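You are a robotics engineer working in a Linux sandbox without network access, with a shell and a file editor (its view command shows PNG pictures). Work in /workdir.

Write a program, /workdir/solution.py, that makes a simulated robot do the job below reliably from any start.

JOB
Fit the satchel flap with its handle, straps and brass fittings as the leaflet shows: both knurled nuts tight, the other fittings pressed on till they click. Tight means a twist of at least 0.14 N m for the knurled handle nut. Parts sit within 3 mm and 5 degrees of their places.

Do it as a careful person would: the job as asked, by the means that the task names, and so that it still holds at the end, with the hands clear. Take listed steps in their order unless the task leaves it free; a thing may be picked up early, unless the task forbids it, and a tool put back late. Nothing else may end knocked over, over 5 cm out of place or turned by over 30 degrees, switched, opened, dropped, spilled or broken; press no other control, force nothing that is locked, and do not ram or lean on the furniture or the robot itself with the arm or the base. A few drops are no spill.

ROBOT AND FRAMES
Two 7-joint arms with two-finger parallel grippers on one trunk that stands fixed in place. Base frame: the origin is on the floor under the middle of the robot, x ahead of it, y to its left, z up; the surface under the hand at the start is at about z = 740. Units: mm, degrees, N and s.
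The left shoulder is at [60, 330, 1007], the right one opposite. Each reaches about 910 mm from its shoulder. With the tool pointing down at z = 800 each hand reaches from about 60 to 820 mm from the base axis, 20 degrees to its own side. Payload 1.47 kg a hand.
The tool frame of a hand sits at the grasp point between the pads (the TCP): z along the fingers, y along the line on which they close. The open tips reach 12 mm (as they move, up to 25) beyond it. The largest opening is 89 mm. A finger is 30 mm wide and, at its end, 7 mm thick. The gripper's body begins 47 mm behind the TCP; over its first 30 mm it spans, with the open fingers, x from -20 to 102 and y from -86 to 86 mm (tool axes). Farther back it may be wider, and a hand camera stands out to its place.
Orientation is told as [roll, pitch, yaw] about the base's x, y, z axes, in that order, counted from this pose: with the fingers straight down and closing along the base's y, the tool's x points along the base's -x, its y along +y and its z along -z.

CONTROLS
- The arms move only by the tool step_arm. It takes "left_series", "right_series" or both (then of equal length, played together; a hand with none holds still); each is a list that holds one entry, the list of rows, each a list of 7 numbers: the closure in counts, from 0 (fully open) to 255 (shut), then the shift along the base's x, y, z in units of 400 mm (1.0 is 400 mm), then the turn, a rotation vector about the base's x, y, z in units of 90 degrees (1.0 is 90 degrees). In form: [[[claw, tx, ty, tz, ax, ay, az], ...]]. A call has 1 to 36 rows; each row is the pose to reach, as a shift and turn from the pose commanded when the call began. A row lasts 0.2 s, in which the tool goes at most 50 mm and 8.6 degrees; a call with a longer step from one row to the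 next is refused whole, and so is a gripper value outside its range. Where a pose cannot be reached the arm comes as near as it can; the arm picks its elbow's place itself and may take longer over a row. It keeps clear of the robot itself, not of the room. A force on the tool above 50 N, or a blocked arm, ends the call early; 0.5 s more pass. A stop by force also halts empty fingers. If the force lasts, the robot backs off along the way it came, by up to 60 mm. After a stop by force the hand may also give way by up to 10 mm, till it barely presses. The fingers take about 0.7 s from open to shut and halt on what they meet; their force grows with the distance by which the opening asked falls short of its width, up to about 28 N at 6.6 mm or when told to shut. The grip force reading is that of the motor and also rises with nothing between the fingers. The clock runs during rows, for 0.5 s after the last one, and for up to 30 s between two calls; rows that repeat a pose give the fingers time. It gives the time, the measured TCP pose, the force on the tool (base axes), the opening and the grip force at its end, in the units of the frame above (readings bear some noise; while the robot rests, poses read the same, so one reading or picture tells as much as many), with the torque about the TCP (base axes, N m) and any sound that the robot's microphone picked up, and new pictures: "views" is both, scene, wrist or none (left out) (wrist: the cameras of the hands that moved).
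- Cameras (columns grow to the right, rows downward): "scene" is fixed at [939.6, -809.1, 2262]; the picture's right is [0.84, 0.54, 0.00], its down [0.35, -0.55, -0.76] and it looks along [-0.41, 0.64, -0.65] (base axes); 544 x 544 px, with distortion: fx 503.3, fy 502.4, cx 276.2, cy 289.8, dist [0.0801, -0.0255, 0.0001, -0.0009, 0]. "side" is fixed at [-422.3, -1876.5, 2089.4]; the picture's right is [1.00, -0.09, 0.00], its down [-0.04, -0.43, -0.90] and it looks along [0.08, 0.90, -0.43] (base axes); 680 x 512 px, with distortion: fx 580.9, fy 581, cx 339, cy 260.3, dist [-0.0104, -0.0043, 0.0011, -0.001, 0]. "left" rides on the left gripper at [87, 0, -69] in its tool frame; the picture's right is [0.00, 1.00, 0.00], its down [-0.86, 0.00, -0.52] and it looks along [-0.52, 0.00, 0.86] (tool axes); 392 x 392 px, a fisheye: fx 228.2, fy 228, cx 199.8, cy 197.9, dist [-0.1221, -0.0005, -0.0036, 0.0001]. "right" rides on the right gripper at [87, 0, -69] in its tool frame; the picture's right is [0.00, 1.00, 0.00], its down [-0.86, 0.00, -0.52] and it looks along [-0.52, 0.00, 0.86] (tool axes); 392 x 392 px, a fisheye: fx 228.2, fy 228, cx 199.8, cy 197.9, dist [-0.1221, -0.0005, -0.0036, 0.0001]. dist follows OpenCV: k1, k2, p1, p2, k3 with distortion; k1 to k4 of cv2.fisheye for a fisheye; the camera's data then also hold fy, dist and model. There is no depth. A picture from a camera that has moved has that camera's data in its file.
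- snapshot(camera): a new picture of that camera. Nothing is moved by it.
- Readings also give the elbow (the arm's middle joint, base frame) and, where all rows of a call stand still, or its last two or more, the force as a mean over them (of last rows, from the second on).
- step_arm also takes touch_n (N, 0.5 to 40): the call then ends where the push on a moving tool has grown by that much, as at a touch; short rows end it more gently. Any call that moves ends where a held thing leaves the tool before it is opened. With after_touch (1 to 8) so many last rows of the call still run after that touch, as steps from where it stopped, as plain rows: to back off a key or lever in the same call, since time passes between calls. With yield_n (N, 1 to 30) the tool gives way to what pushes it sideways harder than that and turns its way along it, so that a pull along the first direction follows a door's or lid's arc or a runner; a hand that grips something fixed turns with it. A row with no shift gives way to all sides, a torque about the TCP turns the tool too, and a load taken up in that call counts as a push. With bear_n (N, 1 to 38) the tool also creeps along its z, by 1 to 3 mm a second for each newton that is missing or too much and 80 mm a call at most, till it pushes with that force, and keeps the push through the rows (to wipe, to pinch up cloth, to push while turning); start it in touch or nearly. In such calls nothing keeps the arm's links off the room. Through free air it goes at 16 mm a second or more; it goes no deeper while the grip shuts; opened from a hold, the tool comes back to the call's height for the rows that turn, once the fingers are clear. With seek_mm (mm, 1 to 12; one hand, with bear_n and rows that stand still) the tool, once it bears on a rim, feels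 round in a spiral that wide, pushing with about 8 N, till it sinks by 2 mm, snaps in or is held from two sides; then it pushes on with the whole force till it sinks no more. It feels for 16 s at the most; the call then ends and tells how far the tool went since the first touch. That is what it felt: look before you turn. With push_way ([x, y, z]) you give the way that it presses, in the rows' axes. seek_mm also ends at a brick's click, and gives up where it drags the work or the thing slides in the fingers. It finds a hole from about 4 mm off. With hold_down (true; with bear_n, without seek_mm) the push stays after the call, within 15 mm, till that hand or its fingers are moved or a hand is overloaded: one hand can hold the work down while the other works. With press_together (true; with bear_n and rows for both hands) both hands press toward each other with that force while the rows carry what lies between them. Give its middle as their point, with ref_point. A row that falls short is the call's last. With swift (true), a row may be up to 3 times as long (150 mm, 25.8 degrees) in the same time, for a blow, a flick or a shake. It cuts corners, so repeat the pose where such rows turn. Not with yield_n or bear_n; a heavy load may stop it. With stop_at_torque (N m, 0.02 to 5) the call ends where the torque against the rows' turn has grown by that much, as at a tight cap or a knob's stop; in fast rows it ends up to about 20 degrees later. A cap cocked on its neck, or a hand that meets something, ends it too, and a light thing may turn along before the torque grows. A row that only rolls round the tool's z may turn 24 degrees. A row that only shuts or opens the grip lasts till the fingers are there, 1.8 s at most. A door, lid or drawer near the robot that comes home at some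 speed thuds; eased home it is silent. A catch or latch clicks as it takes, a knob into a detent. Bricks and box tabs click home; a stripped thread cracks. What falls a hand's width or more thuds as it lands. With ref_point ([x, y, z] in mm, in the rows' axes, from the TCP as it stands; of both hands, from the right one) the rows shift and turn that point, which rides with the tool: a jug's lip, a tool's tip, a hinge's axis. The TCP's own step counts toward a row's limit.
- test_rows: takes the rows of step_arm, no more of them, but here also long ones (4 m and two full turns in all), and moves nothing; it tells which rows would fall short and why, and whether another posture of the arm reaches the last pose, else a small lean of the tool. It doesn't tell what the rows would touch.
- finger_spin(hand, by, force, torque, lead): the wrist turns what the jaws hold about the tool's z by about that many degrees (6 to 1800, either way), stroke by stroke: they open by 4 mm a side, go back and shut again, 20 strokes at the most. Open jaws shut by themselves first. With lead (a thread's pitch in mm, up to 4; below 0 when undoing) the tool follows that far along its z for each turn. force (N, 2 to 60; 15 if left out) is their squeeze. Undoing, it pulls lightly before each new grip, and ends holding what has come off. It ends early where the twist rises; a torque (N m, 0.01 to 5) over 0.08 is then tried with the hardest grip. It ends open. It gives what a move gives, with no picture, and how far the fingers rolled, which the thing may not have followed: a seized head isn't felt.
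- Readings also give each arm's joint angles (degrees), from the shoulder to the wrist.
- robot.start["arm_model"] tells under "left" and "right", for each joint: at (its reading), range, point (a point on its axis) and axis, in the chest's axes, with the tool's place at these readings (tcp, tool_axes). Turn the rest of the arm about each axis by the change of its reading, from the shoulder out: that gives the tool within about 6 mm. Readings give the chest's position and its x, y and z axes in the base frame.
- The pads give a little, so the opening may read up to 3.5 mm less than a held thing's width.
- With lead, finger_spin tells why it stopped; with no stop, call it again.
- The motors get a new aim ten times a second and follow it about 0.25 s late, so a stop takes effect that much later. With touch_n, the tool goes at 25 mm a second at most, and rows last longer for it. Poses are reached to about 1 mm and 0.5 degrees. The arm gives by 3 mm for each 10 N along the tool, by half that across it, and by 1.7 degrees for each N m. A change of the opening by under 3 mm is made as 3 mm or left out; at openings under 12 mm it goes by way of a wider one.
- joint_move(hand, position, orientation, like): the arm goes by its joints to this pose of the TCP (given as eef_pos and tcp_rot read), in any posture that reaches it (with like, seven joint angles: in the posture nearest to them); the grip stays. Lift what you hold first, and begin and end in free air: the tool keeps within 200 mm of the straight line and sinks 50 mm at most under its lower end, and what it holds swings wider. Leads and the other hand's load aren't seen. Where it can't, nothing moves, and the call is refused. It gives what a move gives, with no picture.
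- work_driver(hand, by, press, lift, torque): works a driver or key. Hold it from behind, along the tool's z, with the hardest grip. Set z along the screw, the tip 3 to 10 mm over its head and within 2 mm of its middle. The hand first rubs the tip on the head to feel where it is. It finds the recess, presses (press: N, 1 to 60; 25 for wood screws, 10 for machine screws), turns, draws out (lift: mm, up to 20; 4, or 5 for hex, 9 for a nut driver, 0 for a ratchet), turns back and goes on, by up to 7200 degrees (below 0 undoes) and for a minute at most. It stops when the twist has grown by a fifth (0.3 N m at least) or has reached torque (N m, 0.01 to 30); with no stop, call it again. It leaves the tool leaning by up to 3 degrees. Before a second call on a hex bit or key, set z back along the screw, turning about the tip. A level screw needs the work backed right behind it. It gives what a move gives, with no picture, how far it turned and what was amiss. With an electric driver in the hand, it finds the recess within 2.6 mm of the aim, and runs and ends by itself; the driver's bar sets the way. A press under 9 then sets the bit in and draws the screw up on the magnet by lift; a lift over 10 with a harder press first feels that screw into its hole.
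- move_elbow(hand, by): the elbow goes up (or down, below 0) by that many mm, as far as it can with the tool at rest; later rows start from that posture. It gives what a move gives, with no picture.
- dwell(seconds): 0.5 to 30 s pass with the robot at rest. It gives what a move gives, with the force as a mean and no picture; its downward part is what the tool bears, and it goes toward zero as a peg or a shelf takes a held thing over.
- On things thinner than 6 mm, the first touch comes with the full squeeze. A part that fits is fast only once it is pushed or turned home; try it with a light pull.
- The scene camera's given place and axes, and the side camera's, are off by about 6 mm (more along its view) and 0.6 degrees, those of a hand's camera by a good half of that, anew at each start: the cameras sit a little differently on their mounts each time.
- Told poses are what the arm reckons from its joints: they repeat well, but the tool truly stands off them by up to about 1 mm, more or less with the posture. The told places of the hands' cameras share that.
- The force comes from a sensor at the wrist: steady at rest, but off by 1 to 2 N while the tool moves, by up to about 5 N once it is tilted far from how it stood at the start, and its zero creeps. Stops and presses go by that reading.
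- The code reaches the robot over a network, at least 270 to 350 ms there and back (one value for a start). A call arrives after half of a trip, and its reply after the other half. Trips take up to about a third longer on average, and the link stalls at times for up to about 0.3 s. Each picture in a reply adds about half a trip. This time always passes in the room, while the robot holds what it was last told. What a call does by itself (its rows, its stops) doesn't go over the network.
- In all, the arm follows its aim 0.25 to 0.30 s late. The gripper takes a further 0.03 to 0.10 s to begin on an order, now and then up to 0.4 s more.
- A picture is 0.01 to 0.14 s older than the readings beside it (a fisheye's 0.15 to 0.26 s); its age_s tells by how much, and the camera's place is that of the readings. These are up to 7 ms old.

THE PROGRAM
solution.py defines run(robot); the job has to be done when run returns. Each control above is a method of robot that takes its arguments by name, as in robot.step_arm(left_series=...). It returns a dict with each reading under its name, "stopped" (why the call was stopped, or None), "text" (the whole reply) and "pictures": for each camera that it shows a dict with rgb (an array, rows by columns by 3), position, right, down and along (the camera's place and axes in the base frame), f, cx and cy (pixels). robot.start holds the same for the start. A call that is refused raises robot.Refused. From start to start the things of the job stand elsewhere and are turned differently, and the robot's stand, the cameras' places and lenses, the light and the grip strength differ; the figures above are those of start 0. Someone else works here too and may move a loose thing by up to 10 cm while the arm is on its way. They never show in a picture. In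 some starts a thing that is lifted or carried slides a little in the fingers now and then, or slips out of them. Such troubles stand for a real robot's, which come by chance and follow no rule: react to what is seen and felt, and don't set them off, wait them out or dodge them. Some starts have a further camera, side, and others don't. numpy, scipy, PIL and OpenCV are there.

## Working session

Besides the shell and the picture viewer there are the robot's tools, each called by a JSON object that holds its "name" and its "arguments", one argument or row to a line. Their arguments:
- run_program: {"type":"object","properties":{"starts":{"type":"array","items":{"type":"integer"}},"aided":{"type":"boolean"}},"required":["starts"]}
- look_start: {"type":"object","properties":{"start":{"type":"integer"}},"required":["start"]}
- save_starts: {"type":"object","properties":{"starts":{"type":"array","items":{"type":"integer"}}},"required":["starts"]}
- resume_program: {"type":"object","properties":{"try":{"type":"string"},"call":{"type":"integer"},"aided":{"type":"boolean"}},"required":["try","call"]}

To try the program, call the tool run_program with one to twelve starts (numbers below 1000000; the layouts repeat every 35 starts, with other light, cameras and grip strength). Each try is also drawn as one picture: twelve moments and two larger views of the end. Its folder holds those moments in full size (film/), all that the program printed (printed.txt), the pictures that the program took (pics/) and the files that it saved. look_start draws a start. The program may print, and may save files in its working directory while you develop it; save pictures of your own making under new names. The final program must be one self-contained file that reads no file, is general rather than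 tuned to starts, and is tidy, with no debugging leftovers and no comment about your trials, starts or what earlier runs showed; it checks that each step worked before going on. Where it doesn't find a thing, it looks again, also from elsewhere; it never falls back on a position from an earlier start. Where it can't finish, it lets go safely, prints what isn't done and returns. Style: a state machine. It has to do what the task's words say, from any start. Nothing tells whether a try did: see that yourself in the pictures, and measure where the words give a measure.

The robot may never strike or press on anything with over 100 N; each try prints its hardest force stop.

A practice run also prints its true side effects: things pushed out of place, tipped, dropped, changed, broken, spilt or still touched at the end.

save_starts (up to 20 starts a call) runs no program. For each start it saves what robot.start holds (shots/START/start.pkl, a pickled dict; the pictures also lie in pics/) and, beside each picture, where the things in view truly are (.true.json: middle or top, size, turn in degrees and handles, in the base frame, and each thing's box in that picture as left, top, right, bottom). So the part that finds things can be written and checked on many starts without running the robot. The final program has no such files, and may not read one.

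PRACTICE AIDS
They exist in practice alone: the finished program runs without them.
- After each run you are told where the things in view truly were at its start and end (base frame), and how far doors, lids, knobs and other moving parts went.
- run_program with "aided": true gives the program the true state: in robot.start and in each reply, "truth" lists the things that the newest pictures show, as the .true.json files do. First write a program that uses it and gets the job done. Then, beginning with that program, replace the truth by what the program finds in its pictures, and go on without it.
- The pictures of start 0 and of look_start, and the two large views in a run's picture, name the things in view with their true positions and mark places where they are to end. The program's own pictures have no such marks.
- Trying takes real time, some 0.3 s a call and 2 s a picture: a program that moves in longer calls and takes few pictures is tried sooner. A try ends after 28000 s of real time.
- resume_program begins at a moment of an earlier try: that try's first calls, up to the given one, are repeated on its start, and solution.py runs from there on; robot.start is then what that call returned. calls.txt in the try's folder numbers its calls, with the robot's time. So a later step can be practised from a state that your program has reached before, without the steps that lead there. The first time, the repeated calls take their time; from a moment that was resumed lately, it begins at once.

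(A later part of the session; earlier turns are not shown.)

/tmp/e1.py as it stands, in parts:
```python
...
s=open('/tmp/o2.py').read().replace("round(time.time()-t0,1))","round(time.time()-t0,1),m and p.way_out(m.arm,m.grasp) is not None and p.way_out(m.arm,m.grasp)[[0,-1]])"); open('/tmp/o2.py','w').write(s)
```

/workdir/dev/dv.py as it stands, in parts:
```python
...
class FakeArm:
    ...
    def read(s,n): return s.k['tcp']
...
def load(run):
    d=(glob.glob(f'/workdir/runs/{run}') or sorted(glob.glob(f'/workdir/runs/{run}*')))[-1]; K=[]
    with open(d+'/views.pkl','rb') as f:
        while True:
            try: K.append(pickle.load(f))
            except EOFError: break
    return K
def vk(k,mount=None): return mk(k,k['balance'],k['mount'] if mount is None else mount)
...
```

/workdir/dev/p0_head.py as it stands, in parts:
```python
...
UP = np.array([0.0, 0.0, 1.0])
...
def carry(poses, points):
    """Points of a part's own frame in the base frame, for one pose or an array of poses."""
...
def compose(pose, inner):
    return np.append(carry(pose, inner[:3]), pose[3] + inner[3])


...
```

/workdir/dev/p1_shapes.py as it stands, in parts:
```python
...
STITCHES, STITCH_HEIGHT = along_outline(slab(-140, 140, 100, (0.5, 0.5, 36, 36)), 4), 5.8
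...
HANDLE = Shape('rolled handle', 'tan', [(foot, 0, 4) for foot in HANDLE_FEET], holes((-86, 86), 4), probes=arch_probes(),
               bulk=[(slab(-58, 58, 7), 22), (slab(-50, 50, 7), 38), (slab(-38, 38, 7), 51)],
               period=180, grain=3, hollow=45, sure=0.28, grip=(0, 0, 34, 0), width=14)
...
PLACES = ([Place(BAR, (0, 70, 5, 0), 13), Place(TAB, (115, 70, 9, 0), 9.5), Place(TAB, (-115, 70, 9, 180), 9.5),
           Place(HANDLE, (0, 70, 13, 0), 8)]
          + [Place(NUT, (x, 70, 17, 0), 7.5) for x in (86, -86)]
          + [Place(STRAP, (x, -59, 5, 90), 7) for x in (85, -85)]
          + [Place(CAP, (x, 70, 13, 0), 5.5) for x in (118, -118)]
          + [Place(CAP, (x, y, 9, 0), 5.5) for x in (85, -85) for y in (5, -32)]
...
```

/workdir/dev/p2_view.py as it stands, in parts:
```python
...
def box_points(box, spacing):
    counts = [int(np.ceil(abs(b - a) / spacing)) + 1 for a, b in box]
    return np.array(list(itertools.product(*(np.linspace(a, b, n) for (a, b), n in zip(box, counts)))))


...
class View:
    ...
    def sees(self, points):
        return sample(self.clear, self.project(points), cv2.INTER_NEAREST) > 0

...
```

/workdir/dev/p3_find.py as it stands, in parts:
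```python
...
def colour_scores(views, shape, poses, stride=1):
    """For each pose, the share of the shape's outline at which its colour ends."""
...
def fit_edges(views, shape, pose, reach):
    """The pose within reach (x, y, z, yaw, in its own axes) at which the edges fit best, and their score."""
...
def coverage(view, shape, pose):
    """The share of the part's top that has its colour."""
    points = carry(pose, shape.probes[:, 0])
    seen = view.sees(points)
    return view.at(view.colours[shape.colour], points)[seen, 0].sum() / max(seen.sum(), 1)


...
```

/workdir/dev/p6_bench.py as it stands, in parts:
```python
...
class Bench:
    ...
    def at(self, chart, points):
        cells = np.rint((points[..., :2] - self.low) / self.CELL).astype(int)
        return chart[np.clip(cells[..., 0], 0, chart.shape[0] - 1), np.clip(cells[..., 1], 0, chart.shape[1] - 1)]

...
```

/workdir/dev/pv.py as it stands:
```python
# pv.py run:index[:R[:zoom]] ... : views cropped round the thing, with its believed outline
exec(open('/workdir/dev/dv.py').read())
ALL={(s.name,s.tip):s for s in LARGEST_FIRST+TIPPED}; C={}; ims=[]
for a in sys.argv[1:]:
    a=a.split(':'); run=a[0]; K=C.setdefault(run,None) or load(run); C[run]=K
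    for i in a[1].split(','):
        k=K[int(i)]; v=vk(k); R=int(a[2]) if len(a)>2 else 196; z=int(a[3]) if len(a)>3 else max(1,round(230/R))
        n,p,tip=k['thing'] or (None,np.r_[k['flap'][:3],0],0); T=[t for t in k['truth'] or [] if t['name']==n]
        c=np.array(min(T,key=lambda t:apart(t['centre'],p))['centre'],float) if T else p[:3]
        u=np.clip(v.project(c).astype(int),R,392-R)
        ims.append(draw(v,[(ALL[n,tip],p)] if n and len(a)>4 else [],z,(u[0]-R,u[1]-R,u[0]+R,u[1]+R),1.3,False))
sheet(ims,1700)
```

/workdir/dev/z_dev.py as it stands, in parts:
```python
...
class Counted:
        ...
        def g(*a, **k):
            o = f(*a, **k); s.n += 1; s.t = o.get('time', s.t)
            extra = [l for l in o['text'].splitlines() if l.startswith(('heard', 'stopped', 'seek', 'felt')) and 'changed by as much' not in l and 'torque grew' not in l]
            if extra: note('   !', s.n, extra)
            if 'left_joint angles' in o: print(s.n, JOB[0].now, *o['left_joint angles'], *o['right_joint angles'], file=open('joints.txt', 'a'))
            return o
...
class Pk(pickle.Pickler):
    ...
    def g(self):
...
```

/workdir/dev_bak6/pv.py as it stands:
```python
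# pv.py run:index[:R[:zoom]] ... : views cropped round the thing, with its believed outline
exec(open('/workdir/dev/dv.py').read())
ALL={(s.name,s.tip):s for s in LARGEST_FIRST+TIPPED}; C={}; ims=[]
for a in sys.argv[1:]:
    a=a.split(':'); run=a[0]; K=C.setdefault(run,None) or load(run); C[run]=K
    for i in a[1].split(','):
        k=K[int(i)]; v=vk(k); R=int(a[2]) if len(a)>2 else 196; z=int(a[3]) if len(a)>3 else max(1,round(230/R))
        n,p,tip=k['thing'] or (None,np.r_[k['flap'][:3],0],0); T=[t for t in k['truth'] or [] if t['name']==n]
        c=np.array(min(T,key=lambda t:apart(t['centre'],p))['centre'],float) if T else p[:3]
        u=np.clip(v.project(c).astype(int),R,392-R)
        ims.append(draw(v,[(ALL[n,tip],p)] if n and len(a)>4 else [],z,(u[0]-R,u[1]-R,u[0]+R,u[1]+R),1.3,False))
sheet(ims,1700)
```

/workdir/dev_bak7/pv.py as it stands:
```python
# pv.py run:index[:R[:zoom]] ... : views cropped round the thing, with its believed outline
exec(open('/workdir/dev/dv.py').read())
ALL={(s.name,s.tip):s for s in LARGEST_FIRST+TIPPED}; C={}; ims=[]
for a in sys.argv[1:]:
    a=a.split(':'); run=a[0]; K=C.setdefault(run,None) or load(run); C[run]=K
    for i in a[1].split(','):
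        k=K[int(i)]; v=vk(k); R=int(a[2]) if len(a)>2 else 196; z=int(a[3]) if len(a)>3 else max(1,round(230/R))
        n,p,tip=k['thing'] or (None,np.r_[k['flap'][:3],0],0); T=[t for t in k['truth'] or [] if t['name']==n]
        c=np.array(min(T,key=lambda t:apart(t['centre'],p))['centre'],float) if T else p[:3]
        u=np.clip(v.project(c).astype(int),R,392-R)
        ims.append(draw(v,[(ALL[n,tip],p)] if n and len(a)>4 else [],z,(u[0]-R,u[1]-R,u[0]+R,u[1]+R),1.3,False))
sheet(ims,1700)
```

```bash
cd /workdir; cat dev/dv.py; cat > /tmp/c1.py <<'E'
exec(open('/workdir/dev/dv.py').read())
import glob,os
for d in sorted(glob.glob('/workdir/runs/04[4-7]_*'))+sorted(glob.glob('/workdir/runs/03[6-9]_*')):
    run=os.path.basename(d)
    try: K=load(run)
    except Exception as e: continue
    for i,k in enumerate(K):
        if k['state']=='verify' and k['thing'][0]==HANDLE.name:
            v=vk(k); goal=compose(k['flap'],np.array(PLACES[3].pose,float))
            seen,score=fit_edges([v],HANDLE,goal,(5,5,0,5))
            pts=carry(seen,HANDLE.probes[:,0]); s=v.sees(pts); c=v.at(v.colours['tan'],pts)[:,0]
            T=[t for t in k['truth'] or [] if t['name']==HANDLE.name]
            n=len(pts)-18
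            print(run,i,round(score,2),'cov',round(coverage(v,HANDLE,seen),2),'feet',c[:n][s[:n]].mean().round(2),'arch',c[n:][s[n:]].mean().round(2),s[n:].sum(),'col',colour_scores([v],HANDLE,seen[None]).round(2),T and (T[0]['foot_top_z'],T[0]['tilt']))
E
python3 /tmp/c1.py; python3 dev/pv.py 047_start73:25,30:196:2:1
```

```text
import sys; sys.path.insert(0,"/workdir/dev")
import glob,json,pickle,time
import numpy as np
from PIL import Image
np.set_printoptions(suppress=True,linewidth=170,precision=2)
exec(''.join(open(f).read() for f in sorted(glob.glob('/workdir/dev/p[0-9]_*.py'))))
def note(*a): pass
class FakeArm:
    def __init__(s,k,balance,mount):
        s.k=k; s.axes=k['axes']; s.opening=k['opening']; s.balance=balance; s.mount=np.array(mount,float)
        x=s.axes[:,0]; s.stance=np.r_[k['tcp'],bearing(x),np.degrees(np.arcsin(x[2])),0]
    def read(s,n): return s.k['tcp']
def mk(k,balance,mount=np.zeros(6)): return View(k['pic'],FakeArm(k,balance,mount))
def survey(run):
    K=pickle.load(open(f'/workdir/runs/{run}/survey.pkl','rb')); b=white_balance(K[0]['pic']['rgb'])
    return [mk(k,b) for k in K[2:]]
def draw(v,items,zoom=4,box=None,gain=1.3,mask=True):
    im=np.clip(v.rgb*gain,0,255)
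    if mask: im[v.clear==0]+=np.array([0,30,60])
    im=cv2.resize(np.clip(im,0,255).astype(np.uint8),None,fx=zoom,fy=zoom,interpolation=cv2.INTER_CUBIC)
    al=[]
    for sh,pose in items:
        P=sh.edges(local(pose,v.eye))[0] if sh.rims else sh.probes[:,:2].reshape(-1,3)
        uv=(v.project(carry(pose,P))+.5)*zoom-.5; al.append(uv)
        for u in uv: cv2.circle(im,(int(round(u[0]*8)),int(round(u[1]*8))),6,(0,255,255),-1,cv2.LINE_AA,3)
    if isinstance(box,str):
        al=np.vstack(al); a=np.clip(al.min(0)-8*zoom,0,None).astype(int); b=(al.max(0)+8*zoom).astype(int); im=im[a[1]:b[1],a[0]:b[0]]
    elif box is not None: im=im[box[1]*zoom:box[3]*zoom,box[0]*zoom:box[2]*zoom]
    return im
def sheet(ims,width=1900,out='/tmp/a.png'):
    rows=[[]];w=0
    for i in ims:
        if i.size==0: continue
        if i.shape[1]>width: i=i[:,:width]
        if w+i.shape[1]>width: rows.append([]);w=0
        rows[-1].append(i);w+=i.shape[1]+3
    o=[]
    for r in rows:
        H=max(i.shape[0] for i in r); a=np.hstack([np.pad(i,((0,H-i.shape[0]+3),(0,3),(0,0))) for i in r]); o.append(a)
    W=max(a.shape[1] for a in o)
    Image.fromarray(np.vstack([np.pad(a,((0,0),(0,W-a.shape[1]),(0,0))) for a in o])).save(out)
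def load(run):
    d=(glob.glob(f'/workdir/runs/{run}') or sorted(glob.glob(f'/workdir/runs/{run}*')))[-1]; K=[]
    with open(d+'/views.pkl','rb') as f:
        while True:
            try: K.append(pickle.load(f))
            except EOFError: break
    return K
def vk(k,mount=None): return mk(k,k['balance'],k['mount'] if mount is None else mount)
SH={s.name:s for s in LARGEST_FIRST}
044_start36 25 0.49 cov 0.96 feet 0.96 arch 0.96 18 col [0.76] ([751.0, 804.0], 0)
044_start38 25 0.45 cov 1.0 feet 1.0 arch 1.0 18 col [0.79] ([751.0, 804.0], 0)
044_start40 25 0.37 cov 0.99 feet 0.98 arch 1.0 18 col [0.73] ([751.0, 818.0], 4)
044_start41 25 0.41 cov 0.98 feet 0.97 arch 1.0 18 col [0.75] ([751.0, 804.0], 0)
044_start46 27 0.46 cov 1.0 feet 1.0 arch 1.0 18 col [0.84] ([751.0, 804.0], 0)
044_start49 25 0.46 cov 1.0 feet 1.0 arch 1.0 18 col [0.84] ([751.0, 804.0], 0)
044_start51 36 0.43 cov 0.98 feet 0.96 arch 1.0 18 col [0.86] ([751.0, 804.0], 0)
044_start53 25 0.43 cov 0.98 feet 0.97 arch 1.0 18 col [0.78] ([751.0, 804.0], 0)
046_start42 39 0.49 cov 1.0 feet 0.99 arch 1.0 18 col [0.78] ([751.0, 804.0], 0)
046_start43 33 0.48 cov 0.99 feet 0.99 arch 1.0 18 col [0.81] ([751.0, 804.0], 0)
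046_start45 25 0.48 cov 0.98 feet 0.96 arch 1.0 18 col [0.81] ([751.0, 804.0], 0)
046_start47 25 0.53 cov 0.98 feet 0.96 arch 1.0 18 col [0.77] ([751.0, 804.0], 0)
046_start48 25 0.42 cov 0.99 feet 0.98 arch 1.0 18 col [0.76] ([751.0, 804.0], 0)
046_start50 31 0.49 cov 0.98 feet 0.96 arch 1.0 18 col [0.77] ([751.0, 804.0], 0)
046_start51 91 0.45 cov 0.99 feet 0.98 arch 1.0 18 col [0.85] ([751.0, 804.0], 0)
046_start52 31 0.52 cov 1.0 feet 1.0 arch 1.0 18 col [0.83] ([751.0, 804.0], 0)
047_start35 28 0.44 cov 1.0 feet 1.0 arch 1.0 18 col [0.86] ([751.0, 804.0], 0)
047_start37 30 0.51 cov 1.0 feet 1.0 arch 1.0 18 col [0.82] ([751.0, 804.0], 0)
047_start39 30 0.5 cov 0.99 feet 0.99 arch 1.0 18 col [0.76] ([751.0, 804.0], 0)
047_start44 27 0.48 cov 1.0 feet 0.99 arch 1.0 18 col [0.77] ([751.0, 804.0], 0)
047_start54 25 0.48 cov 1.0 feet 1.0 arch 1.0 18 col [0.84] ([751.0, 804.0], 0)
047_start71 25 0.48 cov 0.99 feet 0.99 arch 1.0 18 col [0.78] ([751.0, 804.0], 0)
047_start73 25 0.48 cov 0.81 feet 0.81 arch 0.81 18 col [0.61] ([751.0, 804.0], 0)
047_start73 30 0.47 cov 0.81 feet 0.8 arch 0.83 18 col [0.63] ([751.0, 804.0], 0)
047_start73 36 0.49 cov 0.79 feet 0.76 arch 0.83 18 col [0.6] ([751.0, 804.0], 0)
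047_start73 44 0.48 cov 0.8 feet 0.79 arch 0.82 18 col [0.59] ([751.0, 804.0], 0)
047_start73 64 0.48 cov 0.78 feet 0.76 arch 0.81 18 col [0.59] ([751.0, 804.0], 0)
047_start73 71 0.48 cov 0.78 feet 0.76 arch 0.81 18 col [0.59] ([751.0, 804.0], 0)
047_start73 77 0.48 cov 0.83 feet 0.83 arch 0.84 18 col [0.63] ([751.0, 804.0], 0)
047_start73 98 0.47 cov 0.8 feet 0.8 arch 0.79 18 col [0.62] ([751.0, 804.0], 0)
047_start73 103 0.49 cov 0.78 feet 0.74 arch 0.83 18 col [0.57] ([751.0, 804.0], 0)
047_start73 111 0.5 cov 0.84 feet 0.83 arch 0.86 18 col [0.63] ([751.0, 804.0], 0)
047_start73 118 0.39 cov 0.83 feet 0.79 arch 0.87 18 col [0.58] ([751.0, 818.0], 4)
047_start73 172 0.47 cov 0.78 feet 0.75 arch 0.82 18 col [0.57] ([751.0, 804.0], 0)
047_start73 177 0.5 cov 0.81 feet 0.82 arch 0.8 18 col [0.62] ([751.0, 804.0], 0)
047_start76 25 0.51 cov 0.99 feet 0.98 arch 1.0 18 col [0.83] ([751.0, 804.0], 0)
036_start13 33 0.54 cov 0.99 feet 0.98 arch 1.0 18 col [0.8] ([751.0, 804.0], 0)
036_start15 58 0.36 cov 0.67 feet 0.66 arch 0.69 18 col [0.46] ([744.0, 769.0], 92)
036_start6 34 0.53 cov 0.99 feet 0.98 arch 1.0 18 col [0.87] ([751.0, 804.0], 0)
036_start8 39 0.45 cov 0.97 feet 0.95 arch 1.0 18 col [0.77] ([751.0, 804.0], 0)
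038_start10 6 0.49 cov 1.0 feet 0.99 arch 1.0 18 col [0.81] ([751.0, 804.0], 0)
039_start0 38 0.44 cov 1.0 feet 1.0 arch 1.0 18 col [0.81] ([751.0, 804.0], 0)
039_start16 33 0.43 cov 1.0 feet 1.0 arch 1.0 18 col [0.85] ([751.0, 804.0], 0)
039_start17 38 0.54 cov 0.98 feet 0.97 arch 1.0 18 col [0.79] ([751.0, 804.0], 0)
039_start19 38 0.38 cov 0.98 feet 0.97 arch 1.0 18 col [0.83] ([751.0, 804.0], 0)
039_start6 31 0.53 cov 0.99 feet 0.98 arch 1.0 18 col [0.84] ([751.0, 804.0], 0)
```

View /tmp/a.png

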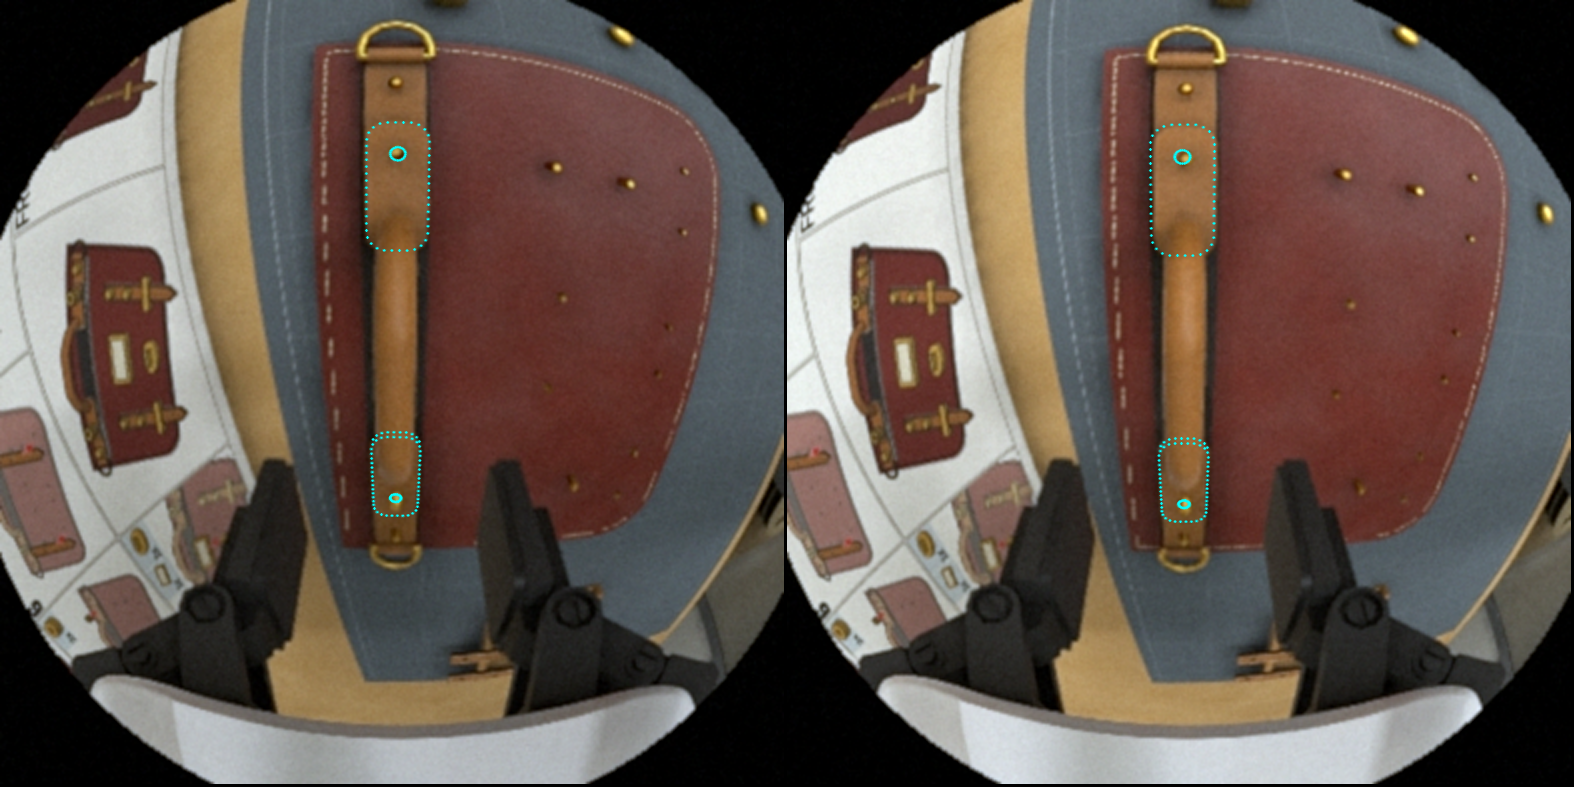

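```bash
cd /workdir; cat > /tmp/c2.py <<'E'
exec(open('/workdir/dev/dv.py').read())
import glob,os
def wg(v,pts):
    t=np.log(cv2.GaussianBlur(v.rgb,(0,0),1)+6); s=v.sees(pts); c=v.at(t,pts)[s]
    return np.median(np.c_[c[:,0]-c[:,1],c[:,1]-c[:,2],np.exp(c.mean(1))],0)
for d in sorted(glob.glob('/workdir/runs/0[2-4]*')):
    run=os.path.basename(d)
    try: K=load(run)
    except Exception as e: continue
    for i,k in enumerate(K):
        if k['state']=='verify' and k['thing'][0]==HANDLE.name:
            v=vk(k); f=k['flap']; goal=compose(f,np.array(PLACES[3].pose,float))
            tan=wg(v,carry(goal,HANDLE.probes[:,0])); red=wg(v,carry(f,box_points(((-60,60),(-50,30),(5,5)),10)))
            t=np.log(cv2.GaussianBlur(v.rgb,(0,0),1)+6); w=t[...,0]-t[...,1]; g=t[...,1]-t[...,2]
            v0=vk(K[3]); t=np.log(cv2.GaussianBlur(v0.rgb,(0,0),1)+6); w=t[...,0]-t[...,1]; g=t[...,1]-t[...,2]
            m=(v0.colours['wood'][...,0]>.5)&(v0.clear>0); m2=(v0.colours['mat'][...,0]>.5)&(v0.clear>0)&(g<-0.04)
            print(run,'tan',tan[:2],int(tan[2]),'red',red[:2],'wood',np.median(w[m]).round(2),np.median(g[m]).round(2),'mat',np.median(w[m2]).round(2),np.median(g[m2]).round(2),'bal',k['balance'],round(coverage(v,HANDLE,goal),2))
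            break
E
python3 /tmp/c2.py 2>&1 | grep -v -i warn; ls shots | wc -l
```

```text
023_start5 tan [0.37 0.5 ] 68 red [0.58 0.1 ] wood 0.23 0.4 mat -0.08 -0.05 bal [1.01 1.   0.99] 1.0
027_start4 tan [0.39 0.52] 88 red [0.61 0.12] wood 0.23 0.42 mat -0.06 -0.04 bal [0.95 1.   1.06] 1.0
028_start0 tan [0.35 0.45] 67 red [0.41 0.04] wood 0.23 0.42 mat -0.08 -0.05 bal [0.95 0.98 1.08] 1.0
028_start1 tan [0.39 0.51] 73 red [0.64 0.11] wood 0.24 0.43 mat -0.06 -0.04 bal [0.96 1.01 1.04] 1.0
028_start5 tan [0.37 0.49] 62 red [0.58 0.09] wood 0.23 0.41 mat -0.07 -0.05 bal [1.01 1.   0.99] 0.99
029_start2 tan [0.37 0.53] 72 red [0.6  0.11] wood 0.23 0.43 mat -0.07 -0.04 bal [1.01 1.01 0.99] 1.0
029_start7 tan [0.38 0.53] 69 red [0.66 0.14] wood 0.23 0.42 mat -0.07 -0.04 bal [1.01 0.98 1.01] 1.0
033_start11 tan [0.36 0.45] 76 red [0.4  0.03] wood 0.23 0.41 mat -0.07 -0.06 bal [0.93 0.99 1.09] 1.0
033_start18 tan [0.38 0.5 ] 81 red [0.61 0.1 ] wood 0.23 0.41 mat -0.08 -0.05 bal [0.98 0.99 1.03] 1.0
033_start2 tan [0.38 0.53] 65 red [0.6 0.1] wood 0.23 0.43 mat -0.07 -0.04 bal [1.01 1.01 0.99] 0.98
033_start5 tan [0.37 0.5 ] 64 red [0.58 0.1 ] wood 0.23 0.41 mat -0.07 -0.05 bal [1.01 1.   0.99] 0.98
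033_start7 tan [0.38 0.53] 65 red [0.66 0.14] wood 0.23 0.42 mat -0.07 -0.04 bal [1.01 0.98 1.01] 0.98
035_start2 tan [0.37 0.51] 74 red [0.6 0.1] wood 0.23 0.43 mat -0.07 -0.04 bal [1.01 1.01 0.99] 1.0
035_start3 tan [0.37 0.51] 81 red [0.6  0.11] wood 0.22 0.42 mat -0.08 -0.04 bal [0.98 0.99 1.03] 0.98
035_start4 tan [0.39 0.53] 86 red [0.61 0.12] wood 0.23 0.43 mat -0.06 -0.04 bal [0.95 1.   1.06] 0.99
035_start5 tan [0.37 0.5 ] 60 red [0.59 0.09] wood 0.23 0.41 mat -0.07 -0.05 bal [1.01 1.   0.99] 0.98
035_start7 tan [0.38 0.52] 76 red [0.65 0.14] wood 0.23 0.42 mat -0.07 -0.04 bal [1.01 0.98 1.01] 0.99
035_start9 tan [0.37 0.53] 62 red [0.58 0.11] wood 0.22 0.43 mat -0.08 -0.05 bal [0.9  0.99 1.13] 0.97
036_start13 tan [0.38 0.52] 72 red [0.59 0.1 ] wood 0.22 0.42 mat -0.08 -0.05 bal [0.99 1.   1.02] 0.99
036_start15 tan [0.36 0.44] 74 red [0.62 0.11] wood 0.23 0.43 mat -0.06 -0.04 bal [0.97 1.02 1.01] 0.66
036_start6 tan [0.39 0.5 ] 69 red [0.61 0.09] wood 0.23 0.41 mat -0.08 -0.05 bal [1.01 1.   0.99] 0.99
036_start8 tan [0.39 0.56] 65 red [0.63 0.15] wood 0.24 0.44 mat -0.06 -0.04 bal [0.95 0.98 1.08] 0.97
038_start10 tan [0.39 0.54] 79 red [0.61 0.12] wood 0.28 0.44 mat -0.07 -0.04 bal [0.95 1.   1.06] 0.99
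039_start0 tan [0.35 0.45] 71 red [0.41 0.04] wood 0.23 0.42 mat -0.08 -0.05 bal [0.95 0.98 1.08] 0.99
039_start16 tan [0.37 0.46] 78 red [0.4  0.04] wood 0.23 0.43 mat -0.07 -0.05 bal [0.96 1.01 1.04] 1.0
039_start17 tan [0.38 0.55] 76 red [0.6  0.12] wood 0.23 0.43 mat -0.07 -0.04 bal [0.97 0.97 1.06] 0.98
039_start19 tan [0.36 0.48] 77 red [0.4  0.06] wood 0.22 0.43 mat -0.07 -0.04 bal [0.96 0.99 1.06] 0.98
039_start6 tan [0.38 0.51] 73 red [0.59 0.09] wood 0.23 0.41 mat -0.08 -0.05 bal [1.01 1.   0.99] 1.0
042_start1 tan [0.38 0.53] 78 red [0.63 0.11] wood 0.23 0.39 mat -0.06 -0.05 bal [0.96 1.01 1.04] 0.99
043_start14 tan [0.39 0.55] 67 red [0.6  0.11] wood 0.27 0.41 mat -0.07 -0.05 bal [0.98 0.96 1.06] 1.0
044_start36 tan [0.37 0.51] 66 red [0.6  0.09] wood 0.22 0.41 mat -0.09 -0.06 bal [1.03 0.99 0.99] 0.97
044_start38 tan [0.39 0.53] 69 red [0.64 0.12] wood 0.24 0.42 mat -0.06 -0.04 bal [0.95 1.   1.06] 0.99
044_start40 tan [0.36 0.49] 71 red [0.58 0.09] wood 0.21 0.39 mat -0.09 -0.06 bal [0.98 0.98 1.04] 0.99
044_start41 tan [0.38 0.53] 70 red [0.6  0.12] wood 0.23 0.43 mat -0.07 -0.04 bal [0.95 0.99 1.07] 0.98
044_start46 tan [0.37 0.45] 86 red [0.4  0.03] wood 0.23 0.42 mat -0.07 -0.05 bal [0.91 1.02 1.09] 0.99
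044_start49 tan [0.39 0.53] 82 red [0.6 0.1] wood 0.23 0.43 mat -0.06 -0.05 bal [0.94 1.   1.07] 1.0
044_start51 tan [0.36 0.45] 70 red [0.41 0.05] wood 0.23 0.43 mat -0.07 -0.04 bal [1.01 1.   0.99] 0.99
044_start53 tan [0.39 0.55] 74 red [0.62 0.13] wood 0.24 0.44 mat -0.06 -0.04 bal [0.92 1.   1.09] 0.98
046_start42 tan [0.39 0.55] 75 red [0.66 0.16] wood 0.24 0.43 mat -0.05 -0.04 bal [0.94 0.99 1.08] 1.0
046_start43 tan [0.38 0.52] 68 red [0.6  0.12] wood 0.23 0.43 mat -0.07 -0.04 bal [0.97 0.99 1.04] 0.99
046_start45 tan [0.37 0.49] 78 red [0.6 0.1] wood 0.22 0.41 mat -0.08 -0.06 bal [0.99 0.98 1.03] 0.98
046_start47 tan [0.37 0.53] 77 red [0.61 0.11] wood 0.22 0.41 mat -0.08 -0.05 bal [0.96 0.99 1.05] 0.98
046_start48 tan [0.37 0.52] 73 red [0.58 0.11] wood 0.22 0.44 mat -0.08 -0.04 bal [0.95 0.99 1.07] 0.98
046_start50 tan [0.38 0.56] 76 red [0.6  0.13] wood 0.23 0.45 mat -0.06 -0.04 bal [0.89 1.01 1.13] 0.99
046_start51 tan [0.36 0.46] 70 red [0.41 0.05] wood 0.23 0.43 mat -0.07 -0.04 bal [1.01 1.   0.99] 0.99
046_start52 tan [0.38 0.52] 80 red [0.59 0.1 ] wood 0.23 0.43 mat -0.07 -0.04 bal [1.01 0.99 1.  ] 1.0
047_start35 tan [0.37 0.47] 72 red [0.41 0.05] wood 0.23 0.43 mat -0.07 -0.04 bal [0.96 0.99 1.05] 1.0
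047_start37 tan [0.38 0.51] 62 red [0.6  0.09] wood 0.23 0.41 mat -0.08 -0.05 bal [1.02 0.99 0.99] 0.99
047_start39 tan [0.37 0.53] 68 red [0.61 0.12] wood 0.23 0.42 mat -0.07 -0.05 bal [0.93 0.99 1.09] 0.99
047_start44 tan [0.38 0.5 ] 74 red [0.6  0.11] wood 0.24 0.43 mat -0.06 -0.04 bal [0.95 0.99 1.06] 0.98
047_start54 tan [0.34 0.42] 67 red [0.39 0.01] wood 0.21 0.39 mat -0.09 -0.07 bal [0.95 0.99 1.06] 1.0
047_start71 tan [0.38 0.5 ] 71 red [0.61 0.11] wood 0.23 0.42 mat -0.07 -0.05 bal [0.96 0.99 1.06] 0.99
047_start73 tan [0.35 0.53] 68 red [0.59 0.12] wood 0.2 0.42 mat -0.1 -0.06 bal [0.9  0.98 1.15] 0.81
047_start76 tan [0.37 0.5 ] 73 red [0.61 0.1 ] wood 0.23 0.41 mat -0.08 -0.05 bal [1.02 0.99 0.99] 0.99
20
```

```bash
cd /workdir; cat > /tmp/c3.py <<'E'
exec(open('/workdir/dev/dv.py').read())
import glob,os
def wg(v,pts):
    t=np.log(cv2.GaussianBlur(v.rgb,(0,0),1)+6); s=v.sees(pts); c=v.at(t,pts)[s]
    return np.median(np.c_[c[:,0]-c[:,1],c[:,1]-c[:,2],np.exp(c.mean(1))],0)
ring=STITCHES[0]+20*np.cross(STITCHES[1],UP); R=[]
for d in sorted(glob.glob('/workdir/runs/04[4-7]*'))+sorted(glob.glob('/workdir/runs/03[56]*')):
    run=os.path.basename(d)
    try: K=load(run)
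    except Exception as e: continue
    for i,k in enumerate(K):
        if k['state']=='verify' and k['thing'][0]==HANDLE.name:
            v=vk(k); f=k['flap']; goal=compose(f,np.array(PLACES[3].pose,float))
            tan=wg(v,carry(goal,HANDLE.probes[:,0])); m1=wg(v,carry(f,ring))
            f0=[k for k in K if k['state']=='calibrate'][0]['flap']
            ms=np.array([wg(vk(q),carry(f0,ring)) for q in K[:13] if vk(q).sees(carry(f0,ring)).mean()>.5])
            r=[wg(vk(q),carry(q['flap'],ring))[:2] for q in K if q['hand']=='right' and q['state']=='calibrate']
            mg=lambda c: c[0]-0.17-0.32*c[1]
            R.append((mg(tan),mg(tan-ms[0]+(-.07,-.045,0)),*ms[0][:2]))
            print(run,'margin %.3f -> %.3f'%R[-1][:2],'mat first',ms[0][:2].round(3),'sd',ms[:,:2].std(0).round(3),'here',m1[:2],'right',r)
            break
print(np.mean(R,0).round(3)*100,np.std(R,0).round(3)*100)
E
python3 /tmp/c3.py 2>&1 | grep -v -i warn
```

```text
044_start36 margin 0.033 -> 0.049 mat first [-0.09 -0.06] sd [0. 0.] here [-0.09 -0.05] right [array([-0.07, -0.05], dtype=float32)]
044_start38 margin 0.050 -> 0.041 mat first [-0.06 -0.04] sd [0. 0.] here [-0.06 -0.04] right [array([-0.08, -0.06], dtype=float32)]
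044_start40 margin 0.032 -> 0.048 mat first [-0.09 -0.07] sd [0.01 0.  ] here [-0.09 -0.07] right [array([-0.08, -0.06], dtype=float32)]
044_start41 margin 0.037 -> 0.045 mat first [-0.08 -0.04] sd [0. 0.] here [-0.07 -0.03] right [array([-0.07, -0.05], dtype=float32)]
044_start46 margin 0.053 -> 0.050 mat first [-0.07 -0.05] sd [0. 0.] here [-0.07 -0.05] right [array([-0.08, -0.05], dtype=float32)]
044_start49 margin 0.050 -> 0.047 mat first [-0.07 -0.05] sd [0.01 0.  ] here [-0.06 -0.04] right [array([-0.07, -0.06], dtype=float32)]
044_start51 margin 0.043 -> 0.055 mat first [-0.08 -0.03] sd [0. 0.] here [-0.07 -0.03] right [array([-0.07, -0.04], dtype=float32)]
044_start53 margin 0.044 -> 0.038 mat first [-0.06 -0.03] sd [0. 0.] here [-0.06 -0.03] right [array([-0.07, -0.04], dtype=float32)]
046_start42 margin 0.046 -> 0.041 mat first [-0.06 -0.03] sd [0. 0.] here [-0.06 -0.03] right [array([-0.07, -0.04], dtype=float32)]
046_start43 margin 0.042 -> 0.052 mat first [-0.08 -0.04] sd [0. 0.] here [-0.08 -0.03] right [array([-0.08, -0.05], dtype=float32)]
046_start45 margin 0.041 -> 0.049 mat first [-0.08 -0.06] sd [0. 0.] here [-0.08 -0.06] right [array([-0.08, -0.05], dtype=float32)]
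046_start47 margin 0.033 -> 0.042 mat first [-0.08 -0.05] sd [0. 0.] here [-0.08 -0.05] right [array([-0.08, -0.05], dtype=float32)]
046_start48 margin 0.034 -> 0.046 mat first [-0.08 -0.04] sd [0.01 0.  ] here [-0.08 -0.04] right [array([-0.07, -0.04], dtype=float32)]
046_start50 margin 0.036 -> 0.036 mat first [-0.06 -0.03] sd [0.01 0.  ] here [-0.06 -0.02] right [array([-0.07, -0.04], dtype=float32)]
046_start51 margin 0.044 -> 0.057 mat first [-0.08 -0.03] sd [0. 0.] here [-0.08 -0.03] right [array([-0.07, -0.04], dtype=float32)]
046_start52 margin 0.047 -> 0.053 mat first [-0.07 -0.04] sd [0. 0.] here [-0.07 -0.04] right [array([-0.08, -0.05], dtype=float32)]
047_start35 margin 0.046 -> 0.048 mat first [-0.07 -0.04] sd [0.05 0.01] here [-0.07 -0.04] right []
047_start37 margin 0.044 -> 0.054 mat first [-0.08 -0.05] sd [0. 0.] here [-0.08 -0.05] right [array([-0.08, -0.05], dtype=float32)]
047_start39 margin 0.035 -> 0.039 mat first [-0.07 -0.04] sd [0.01 0.  ] here [-0.07 -0.05] right [array([-0.05, -0.03], dtype=float32)]
047_start44 margin 0.051 -> 0.046 mat first [-0.06 -0.04] sd [0. 0.] here [-0.06 -0.04] right [array([-0.09, -0.05], dtype=float32)]
047_start54 margin 0.040 -> 0.054 mat first [-0.09 -0.08] sd [0. 0.] here [-0.09 -0.07] right [array([-0.07, -0.05], dtype=float32)]
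047_start71 margin 0.047 -> 0.050 mat first [-0.08 -0.05] sd [0. 0.] here [-0.07 -0.05] right [array([-0.04, -0.06], dtype=float32)]
047_start73 margin 0.015 -> 0.042 mat first [-0.1  -0.06] sd [0.02 0.01] here [-0.1  -0.05] right []
047_start76 margin 0.040 -> 0.052 mat first [-0.08 -0.05] sd [0. 0.] here [-0.08 -0.05] right [array([-0.08, -0.06], dtype=float32)]
035_start2 margin 0.036 -> 0.046 mat first [-0.08 -0.04] sd [0. 0.] here [-0.07 -0.03] right [array([-0.07, -0.05], dtype=float32)]
035_start3 margin 0.040 -> 0.050 mat first [-0.08 -0.05] sd [0. 0.] here [-0.08 -0.04] right []
035_start4 margin 0.046 -> 0.044 mat first [-0.06 -0.03] sd [0. 0.] here [-0.06 -0.03] right [array([-0.05, -0.04], dtype=float32), array([-0.05, -0.04], dtype=float32)]
035_start5 margin 0.038 -> 0.046 mat first [-0.08 -0.05] sd [0. 0.] here [-0.08 -0.05] right []
035_start7 margin 0.043 -> 0.048 mat first [-0.07 -0.04] sd [0. 0.] here [-0.07 -0.04] right [array([-0.08, -0.05], dtype=float32)]
035_start9 margin 0.025 -> 0.026 mat first [-0.07 -0.05] sd [0.03 0.01] here [-0.08 -0.05] right [array([-0.08, -0.06], dtype=float32)]
036_start13 margin 0.042 -> 0.054 mat first [-0.08 -0.05] sd [0. 0.] here [-0.08 -0.04] right [array([-0.08, -0.06], dtype=float32)]
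036_start15 margin 0.049 -> 0.050 mat first [-0.07 -0.04] sd [0. 0.] here [-0.07 -0.03] right [array([-0.07, -0.05], dtype=float32)]
036_start6 margin 0.055 -> 0.063 mat first [-0.08 -0.05] sd [0. 0.] here [-0.08 -0.05] right [array([-0.08, -0.06], dtype=float32)]
036_start8 margin 0.040 -> 0.042 mat first [-0.07 -0.03] sd [0. 0.] here [-0.06 -0.02] right [array([-0.06, -0.06], dtype=float32)]
[ 4.1  4.7 -7.6 -4.4] [0.8 0.7 1.  1.2]
```

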